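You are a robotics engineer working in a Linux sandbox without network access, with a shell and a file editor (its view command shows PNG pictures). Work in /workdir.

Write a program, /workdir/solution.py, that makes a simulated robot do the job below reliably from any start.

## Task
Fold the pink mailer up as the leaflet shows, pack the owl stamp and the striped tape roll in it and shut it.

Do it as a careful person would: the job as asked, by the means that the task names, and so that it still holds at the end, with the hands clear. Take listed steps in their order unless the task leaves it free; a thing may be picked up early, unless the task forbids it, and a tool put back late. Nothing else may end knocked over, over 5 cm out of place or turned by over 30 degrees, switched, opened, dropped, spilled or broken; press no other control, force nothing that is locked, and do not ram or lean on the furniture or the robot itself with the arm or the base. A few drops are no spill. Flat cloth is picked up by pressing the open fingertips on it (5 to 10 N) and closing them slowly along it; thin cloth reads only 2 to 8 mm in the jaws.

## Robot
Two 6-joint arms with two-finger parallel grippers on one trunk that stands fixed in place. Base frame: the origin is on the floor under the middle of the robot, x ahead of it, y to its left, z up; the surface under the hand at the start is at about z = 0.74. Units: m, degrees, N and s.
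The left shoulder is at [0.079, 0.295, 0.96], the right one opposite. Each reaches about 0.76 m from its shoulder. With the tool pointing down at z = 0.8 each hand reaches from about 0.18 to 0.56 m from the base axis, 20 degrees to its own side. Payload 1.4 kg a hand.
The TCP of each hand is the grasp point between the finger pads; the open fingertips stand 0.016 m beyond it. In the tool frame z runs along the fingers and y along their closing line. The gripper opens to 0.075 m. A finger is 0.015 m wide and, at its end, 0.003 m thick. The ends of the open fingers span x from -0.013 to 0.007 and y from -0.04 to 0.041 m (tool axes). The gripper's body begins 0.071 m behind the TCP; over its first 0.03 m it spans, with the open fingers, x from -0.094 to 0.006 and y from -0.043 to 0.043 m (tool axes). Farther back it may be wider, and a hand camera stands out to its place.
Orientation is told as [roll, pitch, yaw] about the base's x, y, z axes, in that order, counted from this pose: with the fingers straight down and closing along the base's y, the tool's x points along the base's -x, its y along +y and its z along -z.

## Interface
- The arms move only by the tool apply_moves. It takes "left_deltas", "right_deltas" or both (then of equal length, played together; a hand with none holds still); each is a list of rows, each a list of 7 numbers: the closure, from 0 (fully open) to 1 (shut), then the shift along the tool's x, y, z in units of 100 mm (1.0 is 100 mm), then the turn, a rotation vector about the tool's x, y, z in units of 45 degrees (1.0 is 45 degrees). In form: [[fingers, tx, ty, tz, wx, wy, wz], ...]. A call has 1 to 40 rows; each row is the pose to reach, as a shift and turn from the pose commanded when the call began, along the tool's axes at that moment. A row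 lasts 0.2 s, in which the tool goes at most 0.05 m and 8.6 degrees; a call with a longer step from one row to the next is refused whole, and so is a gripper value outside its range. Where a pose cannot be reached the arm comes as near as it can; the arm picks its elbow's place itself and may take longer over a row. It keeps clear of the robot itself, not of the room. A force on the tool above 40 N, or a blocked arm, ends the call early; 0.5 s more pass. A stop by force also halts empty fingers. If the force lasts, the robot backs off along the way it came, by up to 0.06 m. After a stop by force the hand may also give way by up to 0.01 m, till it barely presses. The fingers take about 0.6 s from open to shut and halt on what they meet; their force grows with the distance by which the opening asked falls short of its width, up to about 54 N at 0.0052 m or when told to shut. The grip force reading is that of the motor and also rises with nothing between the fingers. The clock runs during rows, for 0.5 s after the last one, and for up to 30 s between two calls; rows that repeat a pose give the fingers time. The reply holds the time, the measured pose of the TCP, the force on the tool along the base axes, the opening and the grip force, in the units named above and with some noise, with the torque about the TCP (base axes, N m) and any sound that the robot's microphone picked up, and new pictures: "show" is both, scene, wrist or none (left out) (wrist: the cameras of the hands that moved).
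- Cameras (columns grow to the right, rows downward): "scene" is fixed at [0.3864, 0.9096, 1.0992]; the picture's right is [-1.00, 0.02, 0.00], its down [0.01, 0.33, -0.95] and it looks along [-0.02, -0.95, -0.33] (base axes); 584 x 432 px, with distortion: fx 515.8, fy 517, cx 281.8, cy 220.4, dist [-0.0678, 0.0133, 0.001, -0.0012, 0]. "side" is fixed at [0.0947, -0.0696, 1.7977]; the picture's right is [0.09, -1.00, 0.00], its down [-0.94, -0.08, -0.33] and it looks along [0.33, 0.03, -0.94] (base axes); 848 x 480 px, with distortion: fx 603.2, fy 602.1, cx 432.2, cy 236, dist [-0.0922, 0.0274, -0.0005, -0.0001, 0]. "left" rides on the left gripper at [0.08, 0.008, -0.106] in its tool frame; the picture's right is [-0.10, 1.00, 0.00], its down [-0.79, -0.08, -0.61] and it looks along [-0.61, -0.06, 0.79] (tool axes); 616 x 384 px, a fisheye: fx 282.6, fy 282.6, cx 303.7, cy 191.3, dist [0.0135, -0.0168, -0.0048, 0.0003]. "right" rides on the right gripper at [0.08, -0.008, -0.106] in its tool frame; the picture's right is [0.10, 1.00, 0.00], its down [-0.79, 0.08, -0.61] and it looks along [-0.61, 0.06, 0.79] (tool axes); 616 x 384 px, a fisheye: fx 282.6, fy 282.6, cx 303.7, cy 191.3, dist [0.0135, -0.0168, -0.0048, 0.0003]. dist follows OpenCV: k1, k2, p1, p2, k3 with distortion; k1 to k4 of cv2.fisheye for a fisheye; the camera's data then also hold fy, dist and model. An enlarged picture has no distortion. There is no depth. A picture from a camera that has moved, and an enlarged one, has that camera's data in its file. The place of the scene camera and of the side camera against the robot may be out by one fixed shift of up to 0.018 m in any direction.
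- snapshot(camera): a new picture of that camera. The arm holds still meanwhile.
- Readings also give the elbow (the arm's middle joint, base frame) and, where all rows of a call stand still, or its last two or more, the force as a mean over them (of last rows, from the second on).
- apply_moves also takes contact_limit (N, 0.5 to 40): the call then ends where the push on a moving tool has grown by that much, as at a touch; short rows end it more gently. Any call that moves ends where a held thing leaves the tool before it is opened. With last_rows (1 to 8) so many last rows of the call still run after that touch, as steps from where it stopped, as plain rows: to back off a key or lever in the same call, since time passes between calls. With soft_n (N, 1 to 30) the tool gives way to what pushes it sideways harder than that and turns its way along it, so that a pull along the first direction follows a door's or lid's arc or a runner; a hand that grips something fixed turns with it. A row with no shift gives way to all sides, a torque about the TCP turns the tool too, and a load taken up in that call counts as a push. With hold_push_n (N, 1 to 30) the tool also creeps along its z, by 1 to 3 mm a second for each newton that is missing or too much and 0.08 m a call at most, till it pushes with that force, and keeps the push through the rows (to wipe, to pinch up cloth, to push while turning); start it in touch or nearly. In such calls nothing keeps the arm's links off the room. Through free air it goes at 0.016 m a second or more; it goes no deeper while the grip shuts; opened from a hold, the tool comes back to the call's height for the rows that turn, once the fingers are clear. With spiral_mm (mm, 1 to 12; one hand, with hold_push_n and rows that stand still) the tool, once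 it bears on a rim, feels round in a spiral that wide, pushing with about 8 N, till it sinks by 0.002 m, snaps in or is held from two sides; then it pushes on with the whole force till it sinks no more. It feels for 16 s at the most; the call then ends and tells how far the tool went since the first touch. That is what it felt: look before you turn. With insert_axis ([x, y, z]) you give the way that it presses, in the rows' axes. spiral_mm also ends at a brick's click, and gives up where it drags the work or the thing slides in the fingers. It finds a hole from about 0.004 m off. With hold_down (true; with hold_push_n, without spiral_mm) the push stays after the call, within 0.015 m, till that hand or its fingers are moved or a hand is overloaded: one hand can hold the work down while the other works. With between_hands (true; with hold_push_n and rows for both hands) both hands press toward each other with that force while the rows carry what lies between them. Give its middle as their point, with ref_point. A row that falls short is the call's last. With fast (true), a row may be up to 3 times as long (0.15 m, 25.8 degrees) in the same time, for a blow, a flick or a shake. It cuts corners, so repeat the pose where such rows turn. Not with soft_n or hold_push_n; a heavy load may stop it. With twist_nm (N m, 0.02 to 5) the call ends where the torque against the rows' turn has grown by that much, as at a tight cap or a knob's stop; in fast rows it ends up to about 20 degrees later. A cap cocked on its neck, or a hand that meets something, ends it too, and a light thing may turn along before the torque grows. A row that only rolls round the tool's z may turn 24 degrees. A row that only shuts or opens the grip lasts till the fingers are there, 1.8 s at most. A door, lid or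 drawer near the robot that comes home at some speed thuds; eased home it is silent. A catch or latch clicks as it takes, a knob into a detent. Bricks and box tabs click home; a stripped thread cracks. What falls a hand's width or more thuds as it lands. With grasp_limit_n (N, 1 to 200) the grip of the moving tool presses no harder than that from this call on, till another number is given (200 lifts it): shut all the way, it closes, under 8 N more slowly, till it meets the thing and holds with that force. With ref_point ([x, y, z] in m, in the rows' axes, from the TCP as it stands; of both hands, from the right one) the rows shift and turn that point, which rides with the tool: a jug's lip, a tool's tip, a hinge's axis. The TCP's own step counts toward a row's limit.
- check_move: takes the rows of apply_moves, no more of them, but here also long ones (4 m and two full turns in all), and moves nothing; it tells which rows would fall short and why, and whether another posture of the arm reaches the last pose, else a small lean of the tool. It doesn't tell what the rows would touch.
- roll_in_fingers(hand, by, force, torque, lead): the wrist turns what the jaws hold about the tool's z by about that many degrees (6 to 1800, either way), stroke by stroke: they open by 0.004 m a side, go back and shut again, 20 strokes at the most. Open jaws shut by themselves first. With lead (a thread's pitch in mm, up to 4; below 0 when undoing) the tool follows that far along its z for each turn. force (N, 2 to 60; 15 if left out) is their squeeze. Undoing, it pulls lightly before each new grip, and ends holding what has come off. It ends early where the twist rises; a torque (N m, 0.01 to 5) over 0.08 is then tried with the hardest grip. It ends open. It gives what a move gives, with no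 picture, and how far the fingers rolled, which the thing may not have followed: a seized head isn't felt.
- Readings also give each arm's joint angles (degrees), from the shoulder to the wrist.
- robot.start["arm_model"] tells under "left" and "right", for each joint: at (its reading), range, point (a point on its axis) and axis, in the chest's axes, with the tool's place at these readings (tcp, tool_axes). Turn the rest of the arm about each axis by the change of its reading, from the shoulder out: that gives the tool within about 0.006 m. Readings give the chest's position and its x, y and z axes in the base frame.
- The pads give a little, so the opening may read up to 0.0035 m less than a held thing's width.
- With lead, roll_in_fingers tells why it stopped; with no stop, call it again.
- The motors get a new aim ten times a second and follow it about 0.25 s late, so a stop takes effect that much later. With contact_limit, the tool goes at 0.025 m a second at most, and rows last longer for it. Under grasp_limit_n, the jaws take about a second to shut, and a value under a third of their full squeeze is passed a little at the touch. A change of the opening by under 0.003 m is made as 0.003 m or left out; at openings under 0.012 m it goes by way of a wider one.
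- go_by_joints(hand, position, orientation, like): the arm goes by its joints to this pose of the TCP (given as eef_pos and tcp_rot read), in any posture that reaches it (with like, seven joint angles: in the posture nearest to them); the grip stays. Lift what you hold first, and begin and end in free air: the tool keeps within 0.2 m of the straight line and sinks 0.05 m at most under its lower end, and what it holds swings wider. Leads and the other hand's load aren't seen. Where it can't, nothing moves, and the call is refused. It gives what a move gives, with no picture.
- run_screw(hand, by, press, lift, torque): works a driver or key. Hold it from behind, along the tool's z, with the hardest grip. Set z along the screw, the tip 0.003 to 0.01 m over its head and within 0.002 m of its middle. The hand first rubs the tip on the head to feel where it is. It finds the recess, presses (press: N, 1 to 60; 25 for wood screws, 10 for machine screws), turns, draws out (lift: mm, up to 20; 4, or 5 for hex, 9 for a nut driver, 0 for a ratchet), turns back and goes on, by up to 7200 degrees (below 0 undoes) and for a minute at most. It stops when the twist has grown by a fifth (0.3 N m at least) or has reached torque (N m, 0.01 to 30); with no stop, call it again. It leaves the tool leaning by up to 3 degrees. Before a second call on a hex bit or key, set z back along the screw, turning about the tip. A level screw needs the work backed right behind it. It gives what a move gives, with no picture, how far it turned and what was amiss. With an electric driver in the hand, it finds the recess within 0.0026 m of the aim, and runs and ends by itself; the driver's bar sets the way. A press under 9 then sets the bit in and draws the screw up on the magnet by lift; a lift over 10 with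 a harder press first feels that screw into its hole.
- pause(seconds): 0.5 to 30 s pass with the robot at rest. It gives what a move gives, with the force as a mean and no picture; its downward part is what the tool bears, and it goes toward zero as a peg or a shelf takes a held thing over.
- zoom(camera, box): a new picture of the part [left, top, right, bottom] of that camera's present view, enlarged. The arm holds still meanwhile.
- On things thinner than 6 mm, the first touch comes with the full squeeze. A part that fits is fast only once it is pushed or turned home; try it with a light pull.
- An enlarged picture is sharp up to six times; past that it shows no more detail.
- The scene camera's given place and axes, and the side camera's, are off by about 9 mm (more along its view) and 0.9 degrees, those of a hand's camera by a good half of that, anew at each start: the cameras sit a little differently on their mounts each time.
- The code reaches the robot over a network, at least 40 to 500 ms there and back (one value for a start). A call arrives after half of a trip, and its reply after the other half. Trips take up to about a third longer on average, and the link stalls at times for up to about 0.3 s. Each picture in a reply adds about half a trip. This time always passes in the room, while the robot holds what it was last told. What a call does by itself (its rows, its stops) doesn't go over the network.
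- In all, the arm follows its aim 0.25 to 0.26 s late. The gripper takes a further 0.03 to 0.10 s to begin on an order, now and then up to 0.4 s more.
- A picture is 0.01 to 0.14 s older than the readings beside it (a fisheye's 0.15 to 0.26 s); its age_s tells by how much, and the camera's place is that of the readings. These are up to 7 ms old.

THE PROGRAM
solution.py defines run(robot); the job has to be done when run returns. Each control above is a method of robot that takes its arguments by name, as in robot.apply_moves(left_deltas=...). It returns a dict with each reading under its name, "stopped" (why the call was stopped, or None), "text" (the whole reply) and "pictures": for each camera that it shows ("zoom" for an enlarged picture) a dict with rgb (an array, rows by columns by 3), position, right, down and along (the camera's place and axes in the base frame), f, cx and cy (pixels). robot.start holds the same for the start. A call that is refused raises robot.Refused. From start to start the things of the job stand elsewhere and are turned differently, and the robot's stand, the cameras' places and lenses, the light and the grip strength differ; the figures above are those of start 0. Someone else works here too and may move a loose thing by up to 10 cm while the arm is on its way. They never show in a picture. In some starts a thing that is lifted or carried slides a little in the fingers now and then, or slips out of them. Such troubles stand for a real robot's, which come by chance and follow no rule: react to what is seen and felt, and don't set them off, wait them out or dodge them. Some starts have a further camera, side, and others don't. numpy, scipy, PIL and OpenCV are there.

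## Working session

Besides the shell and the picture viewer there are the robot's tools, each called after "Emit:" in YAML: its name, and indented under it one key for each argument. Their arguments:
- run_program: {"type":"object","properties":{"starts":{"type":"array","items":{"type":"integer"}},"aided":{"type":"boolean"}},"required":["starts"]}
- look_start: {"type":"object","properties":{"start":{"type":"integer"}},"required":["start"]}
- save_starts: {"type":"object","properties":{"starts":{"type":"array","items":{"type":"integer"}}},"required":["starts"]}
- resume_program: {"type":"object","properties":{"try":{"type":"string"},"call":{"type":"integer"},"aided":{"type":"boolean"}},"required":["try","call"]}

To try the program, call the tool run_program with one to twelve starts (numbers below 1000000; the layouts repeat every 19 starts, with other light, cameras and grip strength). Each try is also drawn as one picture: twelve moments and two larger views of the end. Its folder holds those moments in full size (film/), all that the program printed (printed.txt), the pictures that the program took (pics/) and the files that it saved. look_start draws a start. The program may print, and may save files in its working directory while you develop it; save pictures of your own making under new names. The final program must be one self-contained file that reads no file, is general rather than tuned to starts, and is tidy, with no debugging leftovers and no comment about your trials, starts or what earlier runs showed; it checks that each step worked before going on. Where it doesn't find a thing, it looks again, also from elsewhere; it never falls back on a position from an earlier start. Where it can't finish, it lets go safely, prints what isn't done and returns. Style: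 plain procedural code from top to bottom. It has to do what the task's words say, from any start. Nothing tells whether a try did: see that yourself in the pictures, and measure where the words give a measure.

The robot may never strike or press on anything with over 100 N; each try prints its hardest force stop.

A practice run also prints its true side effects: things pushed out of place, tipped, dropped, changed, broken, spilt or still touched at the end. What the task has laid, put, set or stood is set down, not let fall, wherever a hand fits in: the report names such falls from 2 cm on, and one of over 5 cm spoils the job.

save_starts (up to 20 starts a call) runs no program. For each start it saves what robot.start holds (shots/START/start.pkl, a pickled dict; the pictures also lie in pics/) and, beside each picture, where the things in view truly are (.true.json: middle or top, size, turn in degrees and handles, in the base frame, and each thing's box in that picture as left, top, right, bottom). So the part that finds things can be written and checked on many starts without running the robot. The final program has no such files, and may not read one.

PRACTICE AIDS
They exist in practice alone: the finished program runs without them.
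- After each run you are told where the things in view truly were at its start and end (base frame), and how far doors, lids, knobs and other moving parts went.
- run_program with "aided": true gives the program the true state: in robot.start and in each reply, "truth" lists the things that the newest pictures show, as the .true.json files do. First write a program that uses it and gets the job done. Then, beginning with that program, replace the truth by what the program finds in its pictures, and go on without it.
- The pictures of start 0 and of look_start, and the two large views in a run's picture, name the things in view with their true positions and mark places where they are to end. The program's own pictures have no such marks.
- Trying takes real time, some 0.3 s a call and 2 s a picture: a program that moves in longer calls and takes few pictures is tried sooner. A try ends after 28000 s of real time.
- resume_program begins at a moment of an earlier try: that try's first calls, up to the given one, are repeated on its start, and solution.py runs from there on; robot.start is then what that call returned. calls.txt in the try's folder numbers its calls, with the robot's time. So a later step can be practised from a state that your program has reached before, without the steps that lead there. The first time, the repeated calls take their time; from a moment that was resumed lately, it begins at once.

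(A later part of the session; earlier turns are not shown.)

```bash
cd /workdir/dev/p; cat ops.py
```

```text
# ---------------------------------------------------------------- folding flaps

CREASE_STIFFNESS = 1.9


def kept(angle):
    """The fold that a crease keeps after it was bent this far."""
    return 0.575 * max(angle - 9, 0)


def moment(name, angle):
    """What it takes to hold a crease at this angle."""
    if name == 'front wall':
        return 0.22 * ramp(angle - S.angles[name], 0, 12)
    return CREASE_STIFFNESS * PANELS[name].width * np.radians(max(0, angle - max(S.angles[name], kept(angle))))


def side_of(name):
    return SIDE[name.split()[0]]


def flip_ways(name, at, sign, lean):
    hinge, out, _, axis = crease(name, at)
    behind = 0.01 if name in INNER_WALLS else 0.008
    span = PANELS[name].length + behind
    grip = grip_for(span + 0.005)
    R = rot(axis, -np.degrees(CARD / span) - 0.5) @ frame(rot(out, lean) @ -UP, sign * axis)
    finger = -np.sign(R[:, 1] @ out)
    tip = np.array([corner(R, -UP)[0], finger * HALF_OPEN * (1 - grip), 0.016])
    place = hinge - behind * out + HALF * UP
    ways = [way(place + z * UP, R, grip, tip) for z in (0.06, 0.005, -0.003)]
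    ways.append(way(place + 0.25 * span * out - 0.002 * UP, R, grip, tip - 0.25 * span * finger * V, -17 * UP))
    tip = tip * [1, 0, 1] + finger * (span / 2 + 0.001) * V
    ways += [way(place - 0.001 * out, rot(axis, a) @ R, grip, tip, -17 * UP) for a in np.linspace(3, 45, 8)]
    return ways + [shifted(ways[-1], 0.04 * (UP - ways[-1].pose[:3, 2]))], abs(lean) * 1e-4


def flip(names):
    """One finger presses behind a flat flap's crease, the other grips its edge, and the hand tips the flap up."""
    def jobs():
        spots = {name: [0.0775] if name in BACK_EARS else [-0.028, 0.028] if name in INNER_WALLS else [-0.045, 0.045] for name in names}
        return [(options(flip_ways, product([name], spots[name], (1, -1), LEANS), card_but()), None) for name in names]

    o, _ = plan(jobs)
    S.folds = o.choice[:1]
    h, ways = approach(o)
    settle(h, ways[1])
    follow(0.003, rest=1, **{h: ways[2]})
    follow(0.005, rest=1, **{h: ways[3]})
    line('press', h, ways[1].point, h, ways[1].point * [1, -1, 1])  #D
    ways[3].grip += 0.25
    follow(rest=1, limit=11, **{h: ways[3]})
    line('grip', h, ways[4].point)  #D
    length = PANELS[o.choice[0]].length
    for w, gap in zip(ways[4:-1], np.interp(range(8), [0, 4, 7], [S.last[h + '_opening'] - 0.0015, length - 0.004, length - 0.006])):
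        w.grip = grip_for(gap)
    follow(0.02, 6.5, limit=20, **{h: ways[4:-1]})
    line('turn', h, ways[4].point)  #D
    R, wide = ways[-2].pose[:3, :3], min(S.last[h + '_opening'] / 2 + 0.004, HALF_OPEN)
    tip = ways[-2].point * [1, 0, 1] + np.sign(ways[-2].point[1]) * wide * V
    free = way(in_box(h, tip - np.sign(tip[1]) * 0.004 * V), R, grip_for(2 * wide), tip)
    follow(rest=1, limit=200, **{h: pushing(free, -6 * UP)})
    follow(**{h: [shifted(free, z * UP) for z in (0.015, 0.06)]})
    expect(o.choice[0], kept(38), 5)
    check(h, *S.folds)


def sweep_ways(name, at, tilt, lean, roll, end):
    """The shut fingers get under a raised flap, lift its edge with their side and push it over with their tip."""
    hinge, out, up, axis = crease(name, at)
    length, begin = PANELS[name].length, S.angles[name]
    R = frame(-up - np.tan(np.radians(tilt)) * out + np.tan(np.radians(lean)) * axis, -out) @ rot(UP, roll)
    tip = corner(np.eye(3), R.T @ rot(axis, 90 - tilt) @ up)
    shank = unit(np.array([0.0065 if tip[0] > 0.004 else tip[0] * 1.2, tip[1] * 2.2, 0]) - tip)
    rise = R @ shank
    steep = np.degrees(np.arctan2(rise @ up, rise @ out))
    floor = 0.002 + (R @ (tip - corner(R, -up))) @ up
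    ways = []
    for a in np.linspace(begin, end, 2 + int((end - begin) / 8)):
        along, normal = rot(axis, a) @ out, rot(axis, a) @ up
        if a < steep:
            deep = np.clip((length * along @ up - floor) / (rise @ up), 0.003, 0.013)
            point, radius, push = tip + shank * deep, length, rot(axis, steep) @ up
        else:
            point, radius, push = corner(R, normal), length - 0.013, normal
        ways.append(way(hinge + radius * along - HALF * normal, R, 1., point, moment(name, a) / radius * push / (push @ normal)))
    ways = [shifted(ways[0], 0.02 * out + 0.035 * up), shifted(ways[0], 0.015 * out + 0.002 * up), *ways]
    return ways if steep < 70 else None, steep * 2e-4 + abs(lean) * 1e-4


def sweep_job(name):
    if name == 'front wall':
        spots, end, holds = (-0.045, -0.025, 0.025, 0.045), 134, [(u * U + 0.032 * V, U) for u in (-0.04, 0, 0.04)]
    else:
        spots, end, holds = [0.0775], 165, [(-side_of(name) * u * U + 0.083 * V, across) for u in (0.01, 0.03, 0.05) for across in (U, V)]
    swept = [card_points(carried(name), **{name: a}) for a in (70, 100, 130, 150, 165)]
    return (options(sweep_ways, product([name], spots, (25, 35, 45), range(-30, 31, 15), range(-90, 91, 30), [end]), card_but(carried(name)), most=200),
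            options(press_ways, [(*spot, 0.6, sign, lean, 17) for spot, sign, lean in product(holds, (1, -1), range(-30, 31, 10))], card_but((), *swept)))


def sweep(names):
    """Folds a raised flap far over, so that it springs back to upright, while the other hand holds the blank down."""
    o, helper = plan(lambda: [sweep_job(name) for name in names])
    name, at, end = o.choice[0], o.choice[1], o.choice[-1]
    S.folds = carried(name)
    hold(helper)
    h, ways = approach(o)
    hinge, out, up, axis = crease(name, at)
    settle(h, ways[1], 0.0015)
    track(h, ways[2:])
    if name == 'front wall':
        # Its ears meet the blank now, so the wall takes a firm push and some time.
        last = ways[-1]
        follow(0.002, **{h: [way(hinge + rot(axis, a) @ (apply(last.pose, last.point) - hinge), last.pose[:3, :3], 1., last.point,
                                 min(12, 5 + a) * unit(-up - 0.35 * out)) for a in range(5, 26, 5)]})
        line('hard', h, last.point, helper.hand, TIP)  #D
        note(S.robot.pause(seconds=30))
        line('waited', h, last.point)  #D
        for ear in FRONT_EARS:
            expect(ear, -22, 10)
    S.trim[h] *= 0
    back = [pushing(w, w.force * t) for w, t in zip(ways[::-1], np.linspace(1, 0, 1 + int((end - kept(end) + 12) / 8)))]
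    follow(0.008, **{h: back + [shifted(back[-1], 0.015 * out + 0.01 * up), shifted(back[-1], 0.03 * out + 0.06 * up)]})
    expect(name, 89, 6)
    let_go(helper.hand)
    check(h, *S.folds)


def curl_ways(name, at, radius, sign, lean):
    """One open finger takes a flap round its upright crease; then both pinch it against the panel that it hangs on."""
    hinge, out, up, axis = crease(name, at)
    rising = axis * np.sign(axis @ UP)
    c, s = cs(lean)
    R = frame(-c * rising - s * out, sign * (c * out - s * rising))
    finger, ways = np.sign(R[:, 1] @ up), []
    ahead = R.T @ -out * 0.018 * np.tan(np.radians(max(0, 41 - lean))) * (sign > 0)
    for a in [*np.arange(S.angles[name], 150, 12), 158]:
        along, normal = rot(axis, a) @ out, rot(axis, a) @ up
        place = hinge + radius * along - HALF * normal
        grip = grip_for(radius + 0.018 if a < 100 else (place - hinge) @ up + HALF + 0.003 * ramp(a, 140, 100))
        push = moment(name, a) / radius * normal
        ways.append(way(place, R, grip, corner(R, normal, grip, finger) + ahead * ramp(a, 0, 25), push if a < 100 else (push @ out) * out))
    ways.append(way(hinge - radius * out + 0.003 * up, R, 1., corner(R, -out) * [1, 0, 1] + ahead))
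    behind = shifted(ways[0], (0.018 * cs(min(S.angles[name], 0))[1] - 0.011) * up)
    return [shifted(behind, -0.03 * R[:, 2] - 0.015 * up), shifted(behind, -0.015 * R[:, 2] - 0.005 * up), behind, *ways], 0.3 * np.linalg.norm(ahead)


def curl_job(name):
    at, radius, held, spots, force, most = ((-0.0856, 0.033, 'front wall', (0.022, 0.04), 12, 80.5) if name in FRONT_EARS
                                            else (0.1745, 0.038, 'tuck flap', (0, 0.02, 0.04), 2, 180))
    swept = [card_points([name], **{name: a}) for a in (45, 90, 135, 172)]
    touched = [name, PANELS[name].parent, held]
    holds = product([held], [-side_of(name) * u for u in spots], (1, -1), range(-60, 61, 15), [force], [most])
    return (options(curl_ways, product([name], [at], [radius], (1, -1), range(0, 91, 15)), card_but(touched), np.concatenate([card_points(touched), *swept])),
            options(clamp_ways, holds, card_but([held], *swept), card_points([held])))


def curl(names):
    """Folds a flap on an upright panel right over while the other hand steadies the panel."""
    o, helper = plan(lambda: [curl_job(name) for name in names])
    name, held = o.choice[0], helper.choice[0]
    S.folds, set_before = [held, name], S.angles[held]
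    hold(helper)
    expect(held, min(set_before, helper.choice[-1]), 3)
    check(helper.hand)
    h, ways = approach(o)
    follow(0.01, **{h: ways[1]})
    settle(h, ways[2], 0.002)
    track(h, ways[3:-1])
    follow(0.005, rest=3, **{h: ways[-1]})
    line('pinched', h, ways[-1].point, helper.hand, TIP)  #D
    S.trim[h] *= 0
    back = [pushing(w, NO_FORCE) for w in ways[3:-1][:-8:-1]]
    follow(0.008, **{h: back + [shifted(back[-1], -0.07 * back[-1].pose[:3, 2])]})
    let_go(helper.hand)
    expect(name, 93, 6)
    expect(held, min(set_before, helper.choice[-1] + 7.5), 2)
    check(h, name)


# ---------------------------------------------------------------- back wall and sides

SQUARE = 88


def raise_ways(ear, at, sign, lean, fold, end):
    """The hand takes a back ear and turns the back wall up by it, bearing down on the base."""
    hinge, out, up, axis = crease(ear, at)
    along, free, back = rot(axis, fold) @ out, rot(axis, S.angles[ear]) @ out, np.cross(up, U)
    c, s = cs(lean)
    R = frame(-c * along - s * back, sign * back)
    ways = [way(hinge + r * free, R, 0.5) for r in (0.07, 0.056)] + [way(hinge + 0.024 * along, R, grip) for grip in (0.5, 1.)]
    hinge, out, up, axis = crease('back wall', side_of(ear) * 0.065)
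    for a in np.linspace(S.angles['back wall'], end, 10)[1:]:
        pose, lever = swung(ways[3], hinge, axis, a - S.angles['back wall']).pose, np.interp(a, [50, 87], [0.06, 0.0264])
        place = hinge - lever * V
        ways.append(way(place, pose[:3, :3], 1., apply(np.linalg.inv(pose), place), -moment('back wall', a) / lever * UP))
    return ways, abs(fold - 88) * 1.5e-4 + max(0, 87 - end) * 1e-3


def raisings(ear, spots, ends):
    moving = carried('back wall')
    return options(raise_ways, product([ear], spots, (-1, 1), range(12, 61, 8), (100, 88, 76), ends), card_but(moving), moved=card_points(set(moving) - {ear}))


def raise_wall(o):
    """Turns the back wall up and notes the way back down to where it will stay."""
    begin, end = S.angles['back wall'], o.choice[-1]
    h, ways = approach(o)
    settle(h, ways[1], 0.002)
    follow(0.005, rest=1, **{h: ways[2:4]})
    line('clamped', h, TIP)  #D
    S.holding[h] = [pushing(w, w.force * ramp(a, kept(end), end)) for w, a in zip(ways[:2:-1], np.linspace(end, begin, 10)) if a > kept(end) - 4]
    follow(0.008, 3, rest=1, **{h: ways[4:]})
    line('raised %s' % np.round(apply(ways[-1].pose, TIP) * 1000), h, TIP)  #D
    return h, ways[-1]


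def hold_wall_up(o):
    """Raises the back wall till it is seen to stand square, for else it or its ears are in the way of the sides."""
    (h, w), (hinge, _, _, axis) = raise_wall(o), crease('back wall')
    expect('back wall', SQUARE, 3)
    expect(o.choice[0], o.choice[4], 4)
    for _ in range(3):
        check(h, 'back wall')
        if -3.5 < S.angles['back wall'] - SQUARE < 3:
            return
        w = swung(w, hinge, axis, np.clip(SQUARE - S.angles['back wall'], -4, 5))
        follow(0.004, 2, rest=1, **{h: w})
    raise Trouble('the back wall does not stand up')


def free_ear(h):
    S.holding[h] = None
    draw_back(h, 0.5, 0.032, 0.03)


def crease_back_wall(_):
    """Stands the back wall up and lets it spring back half way."""
    o, _ = plan(lambda: [(raisings(ear, [0.076], (87, 72)), None) for ear in BACK_EARS])
    S.folds = ['back wall', o.choice[0]]
    h, _ = raise_wall(o)
    note(S.robot.pause(seconds=30))
    line('waited', h, TIP)  #D
    let_go(h)
    line('down', h, TIP)  #D
    free_ear(h)
    expect('back wall', kept(o.choice[-1]), 5)
    expect(o.choice[0], S.angles[o.choice[0]], 5)
    check(h, *S.folds)


def side_panels(side):
    return [side + k for k in (' outer wall', ' wall top', ' inner wall')]


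# Stages of rolling a side: steps, the three folds, the finger's place on the inner wall, its push and the hand's tilt.
ROLL = [(2, 2, 9, 36, 0.047, 1.5, 45), (5, 48, 10, 36, 0.047, 1.2, 24), (4, 88, 3, 21, 0.012, 1.8, 20), (2, 92, 15, 36, 0.012, 7.5, 15),
        (6, 91, 102, 38, 0.013, 8.5, 9), (2, 90, 70, 27, 0.016, 4, 15), (2, 88, 64, 25, 0.05, 1.5, 15), (2, 90, 88, 32, 0.052, 2.8, 3),
        (3, 90, 96, 61, 0.054, 2.8, -6), (2, 90, 79, 89, 0.054, 0, -3), (2, 90, 70, 110, 0.054, 0, 0)]
SCRAPE = 5
DOUBLE_WALL = (0.0098, 0.0094)


def side_ways(side, at, sign, lean, steepest):
    """One finger lifts a side flap and takes it over the ears; the other comes down outside, and both pinch the double wall."""
    names, (outer, _, inner) = side_panels(side), [PANELS[k] for k in side_panels(side)]
    out, axis = outer.out, outer.axis
    upright, ways = frame(rot(out, lean) @ -UP, sign * axis), []
    finger = -np.sign(upright[:, 1] @ out)
    now, stages = [S.angles[k] for k in names], [np.array([0, 0, 17, 0.047, 0, 45])]
    for steps, *stage in ROLL:
        stages += list(np.linspace(stages[-1], stage, steps + 1)[1:])
    if sum(now) < 100:
        stages = [[*now, *stages[0][3:]]] + [stage for stage in stages if sum(stage[:3]) > sum(now) + 4]
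    else:
        # It has been rolled before and has sprung open: the outer finger stands it up again.
        stages = [stage for stage in stages[-10:-4] if sum(stage[1:3]) > sum(now[1:])] + stages[-4:]
        for a in np.linspace(min(now[0], 88), 90, 5):
            M, R = folded(names[0], a), rot(axis, -min(steepest, 15 + 0.7 * (90 - a))) @ upright
            ways.append(way(apply(M, outer.hinge + at * V + 0.05 * out - HALF * UP), R, 0.15, corner(R, M[:3, 2], 0.15, -finger), 1.5 * M[:3, 2]))
    for *folds, radius, force, tilt in stages:
        M, total = np.linalg.multi_dot([folded(k, a) for k, a in zip(names, folds)]), sum(folds)
        R, normal = rot(axis, -min(tilt, steepest)) @ upright, M[:3, 2]
        edge, shank = apply(M, inner.hinge + at * V + inner.length * out - HALF * UP), unit([0, 0.2 * finger, -1])
        if R @ shank @ normal > 0 and total < 90:
            floor = 0.002 + R @ (corner(R, normal) - corner(R, -UP)) @ UP
            place, along = edge, shank * np.clip((edge[2] - floor) / (R @ shank)[2], 0.003, inner.length - radius)
        else:
            place, along = edge - (inner.length - radius) * M[:3, :3] @ out, 0
        grip = grip_for((outer.hinge - place) @ out / abs(R[:, 1] @ out) + np.interp(total, [185, 205, 250, 270], [0.01, 0.003, 0.002, 0.002]))
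        push = normal + 0.25 * (radius < 0.02) * M[:3, :3] @ out if total < 180 else normal * UP
        ways.append(way(place, R, grip, corner(R, normal, grip, finger) + along, force * push))
    ways[-1].grip = grip_for(DOUBLE_WALL[0])
    ways.append(pushing(ways[-1], -9 * UP))
    return [shifted(ways[0], 0.02 * out + 0.035 * UP), shifted(ways[0], 0.018 * out + 0.002 * UP), *ways], abs(lean) * 5e-5


def side_job(side):
    """Till a side locks the back wall, the other hand holds that up by its far ear; then it holds the box by a wall."""
    far, inside = OTHER[side], [side + ' front ear', side + ' back ear']
    choices = product([side], (-0.028, -0.014, 0, 0.014), (1, -1), range(-30, 31, 10), (30, 45))
    workers = options(side_ways, choices, card_but(side_panels(side) + inside, **{'back wall': SQUARE}))
    if far not in S.locked:
        return workers, raisings(far + ' back ear', (0.086, 0.093), [SQUARE])
    front = product(['front wall'], [SIDE[far] * u for u in (0.02, 0.045)], (1, -1), range(-60, 61, 15), [10], [SQUARE])
    flank = product([far + ' outer wall'], (-0.02, 0, 0.02), (1, -1), range(-60, 61, 15), [10])
    return workers, (options(clamp_ways, front, card_but(['front wall']), card_points(['front wall']))
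                     + options(clamp_ways, flank, card_but(side_panels(far) + [far + ' front ear', far + ' back ear'])))


def roll_side(sides):
    """Rolls a side over the ears till its tab clicks into the slot."""
    o, helper = plan(lambda: [side_job(side) for side in sides])
    side = o.choice[0]
    S.folds = ['back wall', side + ' outer wall']
    if S.locked:
        hold(helper)
        check(helper.hand)
    else:
        hold_wall_up(helper)
    h, ways = approach(o)
    settle(h, ways[1], 0.0015)
    S.clicks = 0
    track(h, ways[2:-SCRAPE], 0.004)
    S.trim[h] *= 0.3
    for w in ways[-SCRAPE:-1]:
        follow(0.004, 3, rest=1, **{h: w})
        line('scrape %s g%.1f' % (np.round(apply(w.pose, w.point) * 1000), S.last[h + '_grasp_force']), h, w.point)  #D
    seat_tab(h, ways[-1].pose[:3, :3])
    for name, angle in zip(side_panels(side) + [side + ' front ear', side + ' back ear'], (90, 81, 99, 90, 90)):
        expect(name, angle, 1.5)
    check(h, *[side + ' outer wall'] * (not S.clicks))
    if not S.clicks and S.angles[side + ' outer wall'] < 75:
        raise Trouble('the side has sprung open')
    for name, angle in zip(side_panels(side), (90, 88, 92)):
        expect(name, angle, 1)
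    for _ in range(3):
        press_top(side, h)
        if S.clicks:
            break
    else:
        raise Trouble('the tab has not clicked')
    (let_go if S.locked else free_ear)(helper.hand)
    S.locked.append(side)
    for name in ('front wall', 'back wall'):
        expect(name, SQUARE, 1.5)
    check(helper.hand)


def seat_tab(h, R):
    """The fingers slide down the loosely pinched double wall till its tab clicks into the slot."""
    S.trim[h] *= 0
    flat, low = in_box(h) * [1, 1, 0], corner(R, -UP)
    for i, gap in enumerate(DOUBLE_WALL):
        if S.clicks:
            break
        if i or in_box(h, low)[2] < 0.014:
            top = way(flat + 0.028 * UP, R, grip_for(0.016))
            follow(0.006, **{h: [way(in_box(h), R, top.grip), top]})
            follow(rest=2, **{h: way(flat + 0.028 * UP, R, grip_for(gap))})
        begin = in_box(h)[2]
        for force in (4, 7, 10, 13):
            follow(0.004, rest=1, **{h: way(flat + (begin - 0.007) * UP, R, grip_for(gap), force=-force * UP)})
            line('slide %.1f %d g%.1f' % (gap * 1000, force, S.last[h + '_grasp_force']), h, TIP)  #D
            if in_box(h)[2] < begin - 0.007:
                break
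        follow(0.01, **{h: way(in_box(h), R, grip_for(gap), force=-2 * UP)})
    free = way(in_box(h), R, grip_for(0.024))
    follow(0.01, **{h: [free, free, shifted(free, 0.075 * UP)]})


def press_top(side, h):
    """Presses the top of a double wall, which sends the tab right home."""
    spots = [SIDE[side] * 0.083 * U + v * V + 0.064 * UP for v in (-0.025, -0.01, 0.005)]
    presses = options(press_ways, product(spots, [V, U], [0.75, 1.], (1, -1), range(-30, 31, 10), [15]), card_but(side_panels(side)), hands=[h])
    found = [o for o in rated(presses, S.box) if (o.choice[1] is V) == (o.choice[2] < 1) and arm_room(o.balls, balls_now(OTHER[h])) > 0.008]
    if found:
        hold(found[0])
        let_go(h)


# ---------------------------------------------------------------- the lid

def bend_ways(at, sign, lean, turn, end=122):
    """The hand takes the tuck flap and turns it over, bearing down on the lid; it opens, and one finger presses the flap on."""
    ways, cost = clamp_ways('tuck flap', at, sign, lean)
    hinge, out, up, axis = crease('tuck flap', at)
    fold = apply(np.linalg.inv(ways[3].pose), hinge)
    ways, held = ways[:4], ways[3].pose[:3, :3]
    for a in np.linspace(S.angles['tuck flap'], turn, 8):
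        R = rot(axis, a - S.angles['tuck flap']) @ held
        ways.append(way(hinge + 0.004 * ramp(a, 0, 20) * up, R, 1., fold, -5 * out - 1.5 * ramp(a, 0, 20) * up))
    finger = -np.sign(held[:, 1] @ up)

    def on_flap(a, gap, force):
        along, normal = rot(axis, a) @ out, rot(axis, a) @ up
        tip = corner(R, -(rot(axis, turn) @ out), grip_for(gap), finger) * [1, 0, 1] + finger * gap / 2 * V
        return way(hinge + 0.015 * up + 0.039 * along - HALF * normal, R, grip_for(gap), tip, force * (-out - 0.3 * up))

    ways += [on_flap(a, 0.04, 4.5) for a in np.linspace(turn + 2, end + 9, 7)]
    ways += [on_flap(a, 0.04, force) for a, force in ((end - 10, 3), (end - 30, 1.5))] + [on_flap(55, 0.07, 0)]
    return ways + [shifted(ways[-1], 0.012 * out - 0.045 * R[:, 2])], cost + (75 - turn) * 3e-4


def bend_tuck(_):
    o, _ = plan(lambda: [(options(bend_ways, product((-0.04, 0, 0.04), (1, -1), range(-60, 61, 15), (60, 75)), card_but(['tuck flap'])), None)])
    S.folds = ['lid', 'tuck flap']
    h, ways = approach(o)
    settle(h, ways[1], 0.002)
    follow(0.005, rest=1, **{h: ways[2:4]})
    follow(0.004, 3, **{h: ways[4:12]})
    line('turned', h, ways[11].point)  #D
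    track(h, ways[12:19])
    note(S.robot.pause(seconds=20))
    line('waited', h, ways[18].point)  #D
    S.trim[h] *= 0
    follow(0.008, **{h: ways[19:]})
    expect('tuck flap', 66, 6)
    expect('lid', S.angles['lid'] + 7, 4)
    loosen(0.01, 2)
    check(h, *S.folds)


def on_lid(lid, tuck, name, v):
    """A point on the outside of the lid or of the tuck flap, with the lid this far over from upright."""
    M = folded('back wall', S.angles['back wall']) @ folded('lid', lid + 90 - S.angles['back wall'])
    return apply(M if name == 'lid' else M @ folded(name, tuck), v * V)


# Stages of shutting: the lid's lean, the tuck flap's fold and the push down.
SHUT = [(11, 78, 1.5), (15, 94, 2.5), (16, 106, 3), (17, 117, 3.5), (19, 128, 4), (28, 128, 4), (37, 128, 4.5), (46, 127, 4.5),
        (54, 124, 5), (61, 119, 5), (68, 114, 5.5), (75, 107, 5.5)]


def close_ways(at, sign, lean, reach):
    """One fingertip presses the tuck flap down; the other meets the lid, and both pinch them into a roof and lead it in."""
    upright, ways = frame(rot(V, lean) @ -UP, sign * U), []
    rear = np.sign(upright[:, 1] @ V)
    lid, tuck = S.angles['lid'] + S.angles['back wall'] - 90, S.angles['tuck flap']

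    def tips(place, tilt, gap, down, finger):
        return way(place + at * U, rot(U, tilt) @ upright, grip_for(gap), [corner(upright, -UP)[0], finger * gap / 2, 0.016], -down * UP)

    for a, t, down in [(lid, tuck, 0)] + [(max(a, lid + 3), max(t, tuck + 8) if a < 20 else t, down) for a, t, down in SHUT]:
        front = np.maximum(on_lid(a, t, 'tuck flap', 0.2495), [-1, -0.045, 0.069])
        span = on_lid(a, t, 'lid', 0.2135 - reach) - front
        tilt, gap = np.degrees(np.arctan2(span @ UP, span @ V)), np.linalg.norm(span) + 0.012 * ramp(t, 105, 80)
        ways.append(tips(front, max(tilt, -14), min(0.075, gap), down, -rear))
    for a, share in ((77, 0.8), (82, 0.4), (87, 0.1), (90, 0)):
        ways.append(tips(on_lid(a, 0, 'lid', 0.2135 - reach), tilt * share, gap + 0.012, 6, rear))
    return [shifted(ways[0], 0.035 * UP), shifted(ways[0], 0.008 * UP), *ways], abs(lean) * 1e-4


def close_lid(_):
    o, _ = plan(lambda: [(options(close_ways, product((-0.015, 0, 0.015), (1, -1), range(-30, 31, 15), [0.045]), card_but(carried('lid') + ['front wall'])), None)])
    S.folds = ['lid', 'tuck flap']
    h, ways = approach(o)
    settle(h, ways[1], 0.002)
    track(h, ways[2:], 0.004)
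    S.trim[h] *= 0
    follow(rest=2, **{h: pushing(ways[-1], -10 * UP)})
    line('pressed', h, ways[-1].point)  #D
    follow(0.01, **{h: [pushing(ways[-1], NO_FORCE), shifted(ways[-1], 0.06 * UP)]})
    expect('lid', 90, 3)
    expect('tuck flap', 89, 2)
    loosen(0.01, 2)
    check(h, 'lid')
```

```bash
cd /workdir/dev/p; cat model.py world.py see.py
```

```text
# ---------------------------------------------------------------- the mailer

HALF = 0.0015


def make_panels():
    """The blank's panels as it lies flat: u to the right, v toward the lid, from the middle of the base."""
    panels = {}

    def add(name, parent, hinge, out, outline):
        outline, out = np.array(outline) / 1000, np.asarray(out, float)
        if cv2.contourArea(outline.astype(np.float32), True) < 0:
            outline = outline[::-1]
        hull = cv2.convexHull(outline.astype(np.float32))[:, 0].astype(float)
        normals = np.array([unit([e[1], -e[0]]) for e in np.roll(hull, -1, 0) - hull])
        grid = np.stack(np.meshgrid(*[np.linspace(a, b, 2 + int((b - a) / 0.009)) for a, b in zip(hull.min(0), hull.max(0))]), -1).reshape(-1, 2)
        limits, reach = np.sum(hull * normals, 1), outline @ out[:2] - hinge / 1000
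        dots = np.r_[grid[(grid @ normals.T - limits).max(1) < 1e-4], hull]
        panels[name] = SimpleNamespace(parent=parent, hinge=out * hinge / 1000 + HALF * UP, out=out, axis=np.cross(out, UP),
                                       length=reach.max(), width=np.ptp(outline[reach < 1e-4] @ out[1::-1]), outline=outline, normals=normals, limits=limits,
                                       dots=np.c_[dots, np.full(len(dots), HALF)], chain=panels[parent].chain + [name] if parent else [])

    def mirrored(half):
        return half + [(-u, v) for u, v in half[::-1]]

    add('base', None, 0, V, mirrored([(88.3, -51.6), (88.3, 51.6)]))
    add('front wall', 'base', 51.6, -V, mirrored([(4, -104.5), (8.5, -108), (10.5, -114.3), (85, -114.3), (85, -51.6)]))
    add('back wall', 'base', 51.6, V, mirrored([(85, 51.6), (85, 114.5)]))
    add('lid', 'back wall', 114.5, V, mirrored([(76.5, 114.5), (76.5, 213.5)]))
    add('tuck flap', 'lid', 213.5, V, mirrored([(72.5, 213.5), (72.5, 249), (70.8, 257), (66, 264), (59, 268.7), (51, 270.3)]))
    ear = np.array([(85, 54.7), (128, 54.7), (131.7, 58.5), (131.7, 96.5), (107.5, 110.5), (85, 112)])
    wing = np.array([(76.5, 117), (85, 117.5), (95, 121), (104, 127), (112, 135), (120, 145), (130.5, 159), (130.5, 187.5), (76.5, 206.5)])
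    for side, s in SIDE.items():
        def strip(near, wide, far, narrow):
            return [(s * near, -wide), (s * far, -narrow), (s * far, narrow), (s * near, wide)]
        add(side + ' front ear', 'front wall', 85, s * U, ear * [s, -1])
        add(side + ' back ear', 'back wall', 85, s * U, ear * [s, 1])
        add(side + ' outer wall', 'base', 88.3, s * U, strip(88.3, 52.7, 151.3, 52.7))
        add(side + ' wall top', side + ' outer wall', 151.3, s * U, strip(151.3, 48.9, 158, 48.7))
        add(side + ' inner wall', side + ' wall top', 158, s * U, strip(158, 48.7, 218.5, 45.7))
        add(side + ' lid wing', 'lid', 76.5, s * U, wing * [s, 1])
    return panels


def make_edges():
    """Points along the panels' edges, their directions, their panels and the crease that each lies on."""
    found = []
    for i, (name, p) in enumerate(PANELS.items()):
        for a, b in zip(p.outline, np.roll(p.outline, -1, 0)):
            n, along = max(1, int(np.linalg.norm(b - a) / 0.004)), np.r_[unit(b - a), 0]
            for t in (np.arange(n) + 0.5) / n:
                x = np.r_[a + (b - a) * t, HALF]
                creases = [j for j, (other, q) in enumerate(PANELS.items())
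                           if q.parent and name in (other, q.parent) and abs(along @ q.axis) > 0.99 and abs((x - q.hinge) @ q.out) < 1e-4]
                if abs(x[0]) < 0.218 or abs(x[1]) > 0.012:
                    found.append((x, along, i, creases[0] if creases else 0))
    return [np.array(column) for column in zip(*found)]


PANELS = make_panels()
HINGES = list(PANELS)[1:]
BACK_EARS, FRONT_EARS, INNER_WALLS, WINGS = [[side + k for side in SIDE] for k in (' back ear', ' front ear', ' inner wall', ' lid wing')]
MOVES_WITH = np.array([[k in p.chain for k in HINGES] for p in PANELS.values()])
EDGE_POINTS, EDGE_ALONG, EDGE_PANEL, EDGE_CREASE = make_edges()


def folded(name, angle):
    p = PANELS[name]
    R = rotv(p.axis * np.radians(angle))
    return T(p.hinge - R @ p.hinge, R)


def panel_frames(box, angles):
    frames = {'base': box}
    for name in HINGES:
        frames[name] = frames[PANELS[name].parent] @ folded(name, angles[name])
    return frames


def card_points(names, **angles):
    """Points on some panels, in the mailer's frame."""
    frames = panel_frames(np.eye(4), {**S.angles, **angles})
    return np.concatenate([NOTHING] + [apply(frames[k], PANELS[k].dots) for k in names])


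def carried(name):
    """A panel and those that hang on it."""
    return [k for k, p in PANELS.items() if name in p.chain]


def card_but(without=(), *more, **angles):
    return np.concatenate([card_points([k for k in PANELS if k not in without], **angles), *more])


def crease(name, at=0.):
    """A point on a flap's hinge, the way the flap points when unfolded, the way it rises and its axis, in the mailer's frame."""
    p = PANELS[name]
    M = panel_frames(np.eye(4), S.angles)[p.parent]
    return apply(M, p.hinge + at * np.abs(p.axis)), M[:3, :3] @ p.out, M[:3, 2], M[:3, :3] @ p.axis


# ---------------------------------------------------------------- keeping track

SLOTS = {name: slice(6 * i, 6 * i + 6) for i, name in enumerate(('box', 'left', 'right', 'scene', 'side'))}
FIRST_HINGE = 30
STATES = FIRST_HINGE + len(HINGES)
ROUGH = 50
FAINT = 6


def set_up(robot):
    """The filter holds the mailer's place and folds, the arms' joint offsets and the fixed cameras' errors."""
    S.robot, S.last = robot, robot.start
    read_arms(robot.start)
    S.command = {h: reading(h) for h in HANDS}
    S.grip = {h: float(np.clip(1 - robot.start[h + '_opening'] / (2 * HALF_OPEN), 0, 1)) for h in HANDS}
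    S.fixed = {k: pic for k, pic in robot.start['pictures'].items() if k not in HANDS}
    S.angles, S.offset = dict.fromkeys(HINGES, 0.), {k: np.zeros(6) for k in list(SLOTS)[1:]}
    S.box, S.holding, S.things = T([0.4, 0.1, TABLE], rot(UP, -90)), dict.fromkeys(HANDS), cKDTree(NOTHING)
    S.seen_at, S.trim = {h: joints(h) for h in HANDS}, {h: np.zeros(6) for h in HANDS}
    S.mount = {h: find_mount(h, robot.start)[0] for h in HANDS}
    arm, camera = np.radians([0.8, 0.8, 0.8, 2.5, 2.5, 3.5]), np.repeat([0.012, np.radians(0.8)], 3)
    S.spread = np.diag(np.r_[0.02, 0.02, 0.002, 1e-4, 1e-4, 0.05, arm, arm, camera, camera, np.full(len(HINGES), 0.002)] ** 2)


def loosen(shift, turn):
    """The mailer may have slid by about this much, and the folds that are not locked may have given a little."""
    S.spread[[0, 1, 5], [0, 1, 5]] += np.array([shift, shift, np.radians(turn)]) ** 2
    for i, name in enumerate(HINGES, FIRST_HINGE):
        if abs(S.angles[name]) > 5 and ('lid' in name or name.split()[0] not in S.locked):
            S.spread[i, i] += np.radians(1.5) ** 2


def expect(name, angle, spread):
    i = FIRST_HINGE + HINGES.index(name)
    S.spread[i, :] = S.spread[:, i] = 0
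    S.spread[i, i], S.angles[name] = np.radians(spread) ** 2, float(angle)


def place_camera(view):
    if view.name in HANDS:
        camera = true_pose(view.name, view.reply) @ S.mount[view.name]
    else:
        camera, fixed = given_pose(view.pic), S.offset[view.name]
        camera = nudged(camera, fixed)
    view.camera = nudged(camera, view.error)


def view_of(name, pic, reply):
    arms = [balls(h, joints(h, reply) + S.offset[h], 1 - reply[h + '_opening'] / (2 * HALF_OPEN))[0] for h in HANDS]
    view = SimpleNamespace(name=name, pic=pic, reply=reply, features=features(pic), error=np.zeros(6), guess=None, arms=np.concatenate(arms))
    place_camera(view)
    return view


def picture(name, middle=(0, 0.02, 0.03), radius=0.2):
    """A new view; that of a fixed camera is enlarged round a point in the mailer's frame."""
    if name in HANDS:
        return view_of(name, note(S.robot.snapshot(camera=name))['pictures'][name], S.last)
    pic, point = S.fixed[name], apply(S.box, middle)
    size = np.array(pic['rgb'].shape[1::-1])
    half = np.minimum(pic['f'] * radius / np.linalg.norm(point - pic['position']) * size / size[1], size / 2)
    centre = np.clip(project(pic, nudged(given_pose(pic), S.offset[name]), point)[0], half, size - half)
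    return view_of(name, note(S.robot.zoom(camera=name, box=[int(x) for x in (*centre - half, *centre + half)]))['pictures']['zoom'], S.last)


def edge_rows(view, reach, columns, own):
    """The misfits of the mailer's edges in a view, and how they change with what the filter holds."""
    e = visible_edges(view, S.box, S.angles)
    if not len(e.points):
        return None
    scale = np.clip(np.median(np.linalg.norm(e.slopes, axis=(1, 2))) / 1800, 0.6, 2)
    if reach > ROUGH:
        offset, weight = np.sum((project(view.pic, S.box @ view.guess, e.points) - e.at) * e.normal, 1), np.full(len(e.at), 0.2)
    else:
        offset, weight = match_edges(view, e, max(3, int(reach * scale)), reach > 10)
    g, P = np.einsum('ni,nij->nj', e.normal, e.slopes), e.points
    J = np.zeros((len(P), columns))
    J[:, SLOTS['box']] = np.c_[g, np.cross(P - S.box[:3, 3], g)]
    J[:, own] = J[:, SLOTS[view.name]] = -np.c_[g, np.cross(P - view.camera[:3, 3], g)]
    if view.name in HANDS:
        _, axes, points = fk(view.name, joints(view.name, view.reply) + S.offset[view.name])
        J[:, SLOTS[view.name]] = np.array([-np.cross(P - p, g) @ a for a, p in zip(axes[0], points[0])]).T
    for k, name in enumerate(HINGES):
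        M, p = e.frames[name], PANELS[name]
        J[:, FIRST_HINGE + k] = MOVES_WITH[e.panel, k] * (np.cross(P - apply(M, p.hinge), g) @ M[:3, :3] @ p.axis)
    noise = np.hypot(0.6, np.linalg.norm(g, axis=1) * np.where(e.crease, 0.0012, 0.0005))
    return J, offset, weight, noise, np.maximum(noise * 1.5, reach * scale / 5), e.panel


def age_offsets(h):
    """An arm's joint offsets change as it moves."""
    moved, S.seen_at[h] = min(np.linalg.norm(joints(h) - S.seen_at[h]), 90), joints(h)
    S.spread[SLOTS[h], SLOTS[h]] += np.diag(np.radians(np.array([0.3, 0.5, 0.5, 1, 1, 1]) * (0.03 + moved / 150)) ** 2)


def observe(views, reaches):
    """One filter update from some views, with edges sought within ever fewer pixels."""
    n, own = STATES + 6 * len(views), [slice(STATES + 6 * j, STATES + 6 * j + 6) for j in range(len(views))]
    prior = np.diag(np.r_[np.zeros(STATES), np.tile(np.repeat([0.0003, 0.001], 3), len(views)) ** -2])
    prior[:STATES, :STATES] = np.linalg.inv(S.spread)
    x = np.zeros(n)
    for reach in reaches:
        rows = [r for r in (edge_rows(view, reach, n, slot) for view, slot in zip(views, own)) if r]
        if not rows:
            return
        (J, offset, weight, noise, tolerance, panel), dx = map(np.concatenate, zip(*rows)), np.zeros(n)
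        for i in range(6):
            w = weight / (1 + ((offset - J @ dx) / (tolerance * max(1, 3 - i))) ** 2) ** 2 / noise ** 2 / 6
            information = J.T @ (J * w[:, None]) + prior
            dx = np.linalg.solve(information, J.T @ (w * offset) - prior @ x)
        x += dx
        S.box = nudged(S.box, dx)
        for name in S.offset:
            S.offset[name] = S.offset[name] + (np.degrees if name in HANDS else np.asarray)(dx[SLOTS[name]])
        for name, change in zip(HINGES, np.degrees(dx[FIRST_HINGE:])):
            S.angles[name] += change
        for view, slot in zip(views, own):
            view.error = view.error + dx[slot]
            place_camera(view)
    spread = np.linalg.inv(information)[:STATES, :STATES]
    S.spread = (spread + spread.T) / 2


def agreement(view, angles, name):
    """How much of a flap's outline shows in a view if the folds stand at these angles."""
    e = visible_edges(view, S.box, angles, MOVES_WITH[:, HINGES.index(name)])
    if not len(e.points):
        return 0.
    offset, weight = match_edges(view, e, 4)
    return np.sum(weight * np.exp(-0.5 * (offset / 2.5) ** 2))


def scan(views, name, candidates):
    """Finds which of some settings of a flap's folds shows best; gives how much of its outline speaks for that."""
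    scores = [sum(agreement(view, {**S.angles, **angles}, name) for view in views) for angles in candidates]
    for k, angle in candidates[np.argmax(scores)].items():
        expect(k, angle if max(scores) > FAINT else S.angles[k], 3)
    D.scan = ' '.join('%d' % x for x in scores[::2])  #D
    return max(scores)


# ---------------------------------------------------------------- looking

FOLD_RANGES = {'back ear': (0, 120), 'front ear': (-50, 120), 'front wall': (0, 110), 'back wall': (0, 96), 'inner wall': (0, 40),
               'lid wing': (0, 120), 'tuck flap': (0, 100), 'lid': (-10, 100)}
MOVED = (0.17, 0.17, 35)


def furnish(without=None):
    """Gathers points on the things that stand round the mailer."""
    S.things = cKDTree(np.concatenate([NOTHING, *[apply(flat_pose(*place), SHAPES[k].body) for k, place in S.places.items() if k != without]]))


def overview():
    """Whole pictures from all cameras, with the free hands out of the way."""
    for h in HANDS:
        if not S.holding[h]:
            park(h)
    return [view_of(k, note(S.robot.snapshot(camera=k))['pictures'][k], S.last) for k in (*S.fixed, *HANDS)]


def glance(point, turn=0, hands=HANDS):
    """A view from a hand that is brought over a point in the mailer's frame; turn picks another side to look from."""
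    def ways(yaw, lean):
        R = rot(UP, yaw) @ frame(-UP, U) @ rot(V, lean)
        return [way(point, R, 0., (0.01, 0, 0.15))], abs(lean) * 1e-4 + 0.004 * (1 - cs(yaw - turn)[0])
    found = best(S.box, [(options(ways, product(range(0, 360, 30), range(-30, 31, 15)), card_but(), hands=hands), None)])
    if found is None:
        raise Trouble('no place to look from')
    park(OTHER[found.worker.hand])
    travel(found.worker.hand, found.worker.ways[0])
    return picture(found.worker.hand)


def survey():
    """Finds the mailer and what stands round it, and sees that both hands' cameras have it in sight."""
    views = overview()
    for view in views:
        S.box = flat_pose(*locate([view], mailer_shape(), (0.4, 0.1, -90), (0.3, 0.4, 180), 20000)[0])
        found = take_in(views)
        if found:
            break
    else:
        raise Trouble('the mailer is not to be seen')
    S.edge = table_edge(found)
    S.places['leaflet'], _ = locate(found, SHAPES['leaflet'], (0.7, 0.15, 0), (0.2, 0.35, 35), 20000)
    for h in set(HANDS) - {view.name for view in found}:
        found += take_in([glance(0.05 * UP, hands=[h])])
    find_tray(found)


def find_tray(views):
    known = 'tray' in S.places
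    place, scores = locate(views, SHAPES['tray'], *((S.places['tray'], (0.11, 0.11, 30)) if known else ((0.42, -0.1, 0), (0.28, 0.32, 90))), 8000)
    print('   tray', np.round(place * [1000, 1000, 1]), scores.round(2), item_truth('tray'))  #D
    if scores.max() > 0.4 or not known:
        S.places['tray'] = place
    for name in ITEMS:
        if name not in S.packed:
            find_item(views, name, S.places['tray'], 0.16)
    furnish()
    show_places()  #D


def find_item(views, name, middle, span):
    """Looks for a thing round a place and tells whether it shows there."""
    places = [locate([view], SHAPES[name], middle, (span, span, 180), int(3000 + 3e5 * span ** 2)) for view in views]
    place, (score,) = max(places, key=lambda found: found[1][0])
    print('   item', name[:4], *['%s%s%.2f' % (v.name[0], np.round(p * [1000, 1000, 1]), s[0]) for v, (p, s) in zip(views, places)], item_truth(name))  #D
    if score > 0.5:
        S.places[name] = place
    return score > 0.5


def outline_share(view, without=()):
    """How much of the mailer's outline shows where it is thought to be."""
    e = visible_edges(view, S.box, S.angles, ~np.isin(list(PANELS), without))
    if not len(e.points):
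        return 0.
    clear = e.free & (sample(view.features, e.at[None])[0, :, 3] < 0.3)
    return (clear & (match_edges(view, e, 4, True)[1] > 0)).sum() / max(clear.sum(), 30)


def lock(view, without, span=None):
    """Tries a view by itself, after a search within a span if one is given; where the outline fits, notes how its camera stands."""
    before, reaches = deepcopy((S.box, S.angles, S.offset, S.spread)), (20, 14, 9, 6, 4, 3)
    if span:
        view.guess = np.linalg.inv(flat_pose(*locate([view], mailer_shape(without), flat_place(S.box), span, 5000)[0])) @ view.camera
        reaches = (200, 100, *reaches)
        loosen(0.05, 15)
    observe([view], reaches)
    view.share = outline_share(view, without)  #D
    view.guess = np.linalg.inv(S.box) @ view.camera if outline_share(view, without) > 0.6 else None
    (S.box, S.angles, S.offset, S.spread), view.error = before, np.zeros(6)
    place_camera(view)
    return view.guess is not None


def likely_folds(name):
    """The angles at which a fold may be found; a side's three folds are sought together."""
    if 'outer wall' in name:
        tops = {rest: np.interp(rest, [30, 75, 115, 180], [0, 48, 48, 80]) for rest in range(12, 185, 6)}
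        return [dict(zip(carried(name), (a, top, rest - top))) for a in range(2, 91, 4) for rest, top in tops.items() if rest < 40 + 1.7 * a]
    low, high = FOLD_RANGES[name.replace('left ', '').replace('right ', '')]
    return [{name: a} for a in range(low, high + 1, 2)]


def take_in(views, folds=()):
    """Brings the mailer's place and some of its folds up to date; gives the views in which it was found."""
    without = [k for name in folds for k in carried(name)]
    for h in {view.name for view in views} & set(HANDS):
        age_offsets(h)
    lost = [view for view in views if not lock(view, without)]
    if any([lock(view, without, MOVED) for view in lost]):
        loosen(0.04, 10)
    found, spread = [view for view in views if view.guess is not None], S.spread.copy()
    observe(found, (200, 100, 6, 4, 3))
    if found and folds:
        S.spread = spread
        S.seen = {name: scan(found, name, likely_folds(name)) for name in folds}
        observe(found, (6, 4, 3))
    told(views, lost, folds)  #D
    return found


def look(*cameras, folds=()):
    return take_in([picture(name) for name in cameras], folds)


def check(h, *folds):
    """Sees where the mailer has got to and how some folds have set."""
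    loosen(0.006, 2.5)
    if not look(h, *S.fixed, *([] if S.holding[OTHER[h]] else [OTHER[h]]), folds=folds):
        raise Trouble('the mailer is not to be seen')


def still_there(h):
    """Has a hand look at the mailer, and the other cameras too if it sees too little."""
    before = S.box
    if not (look(h) or look(*S.fixed, OTHER[h])) or apart(before, S.box)[0] > 0.015 or apart(before, S.box)[1] > 6:
        raise Trouble('the mailer is not where it was')


def approach(o):
    """Brings a hand to the first waypoint of an option, has it look from there and lays the waypoints out anew."""
    go_line(o)  #D
    S.tried.append(label(o.hand, o))
    if not S.holding[OTHER[o.hand]]:
        park(OTHER[o.hand])
    travel(o.hand, o.ways[0])
    still_there(o.hand)
    o.ways = o.make(*o.choice)[0] or o.ways
    return o.hand, o.ways


def free_hands():
    """The working hand lets go and draws back, and then the holding one; a thing that is being carried is kept."""
    for h in sorted(HANDS, key=lambda h: bool(S.holding[h])):
        with suppress(Trouble, S.robot.Refused):
            if S.holding[h]:
                let_go(h)
        with suppress(Trouble, S.robot.Refused):
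            if in_box(h)[2] < 0.25:
                draw_back(h, S.grip[h] if S.carrying == h else grip_for(S.last[h + '_opening'] + 0.014), 0.04, 0.035)
```

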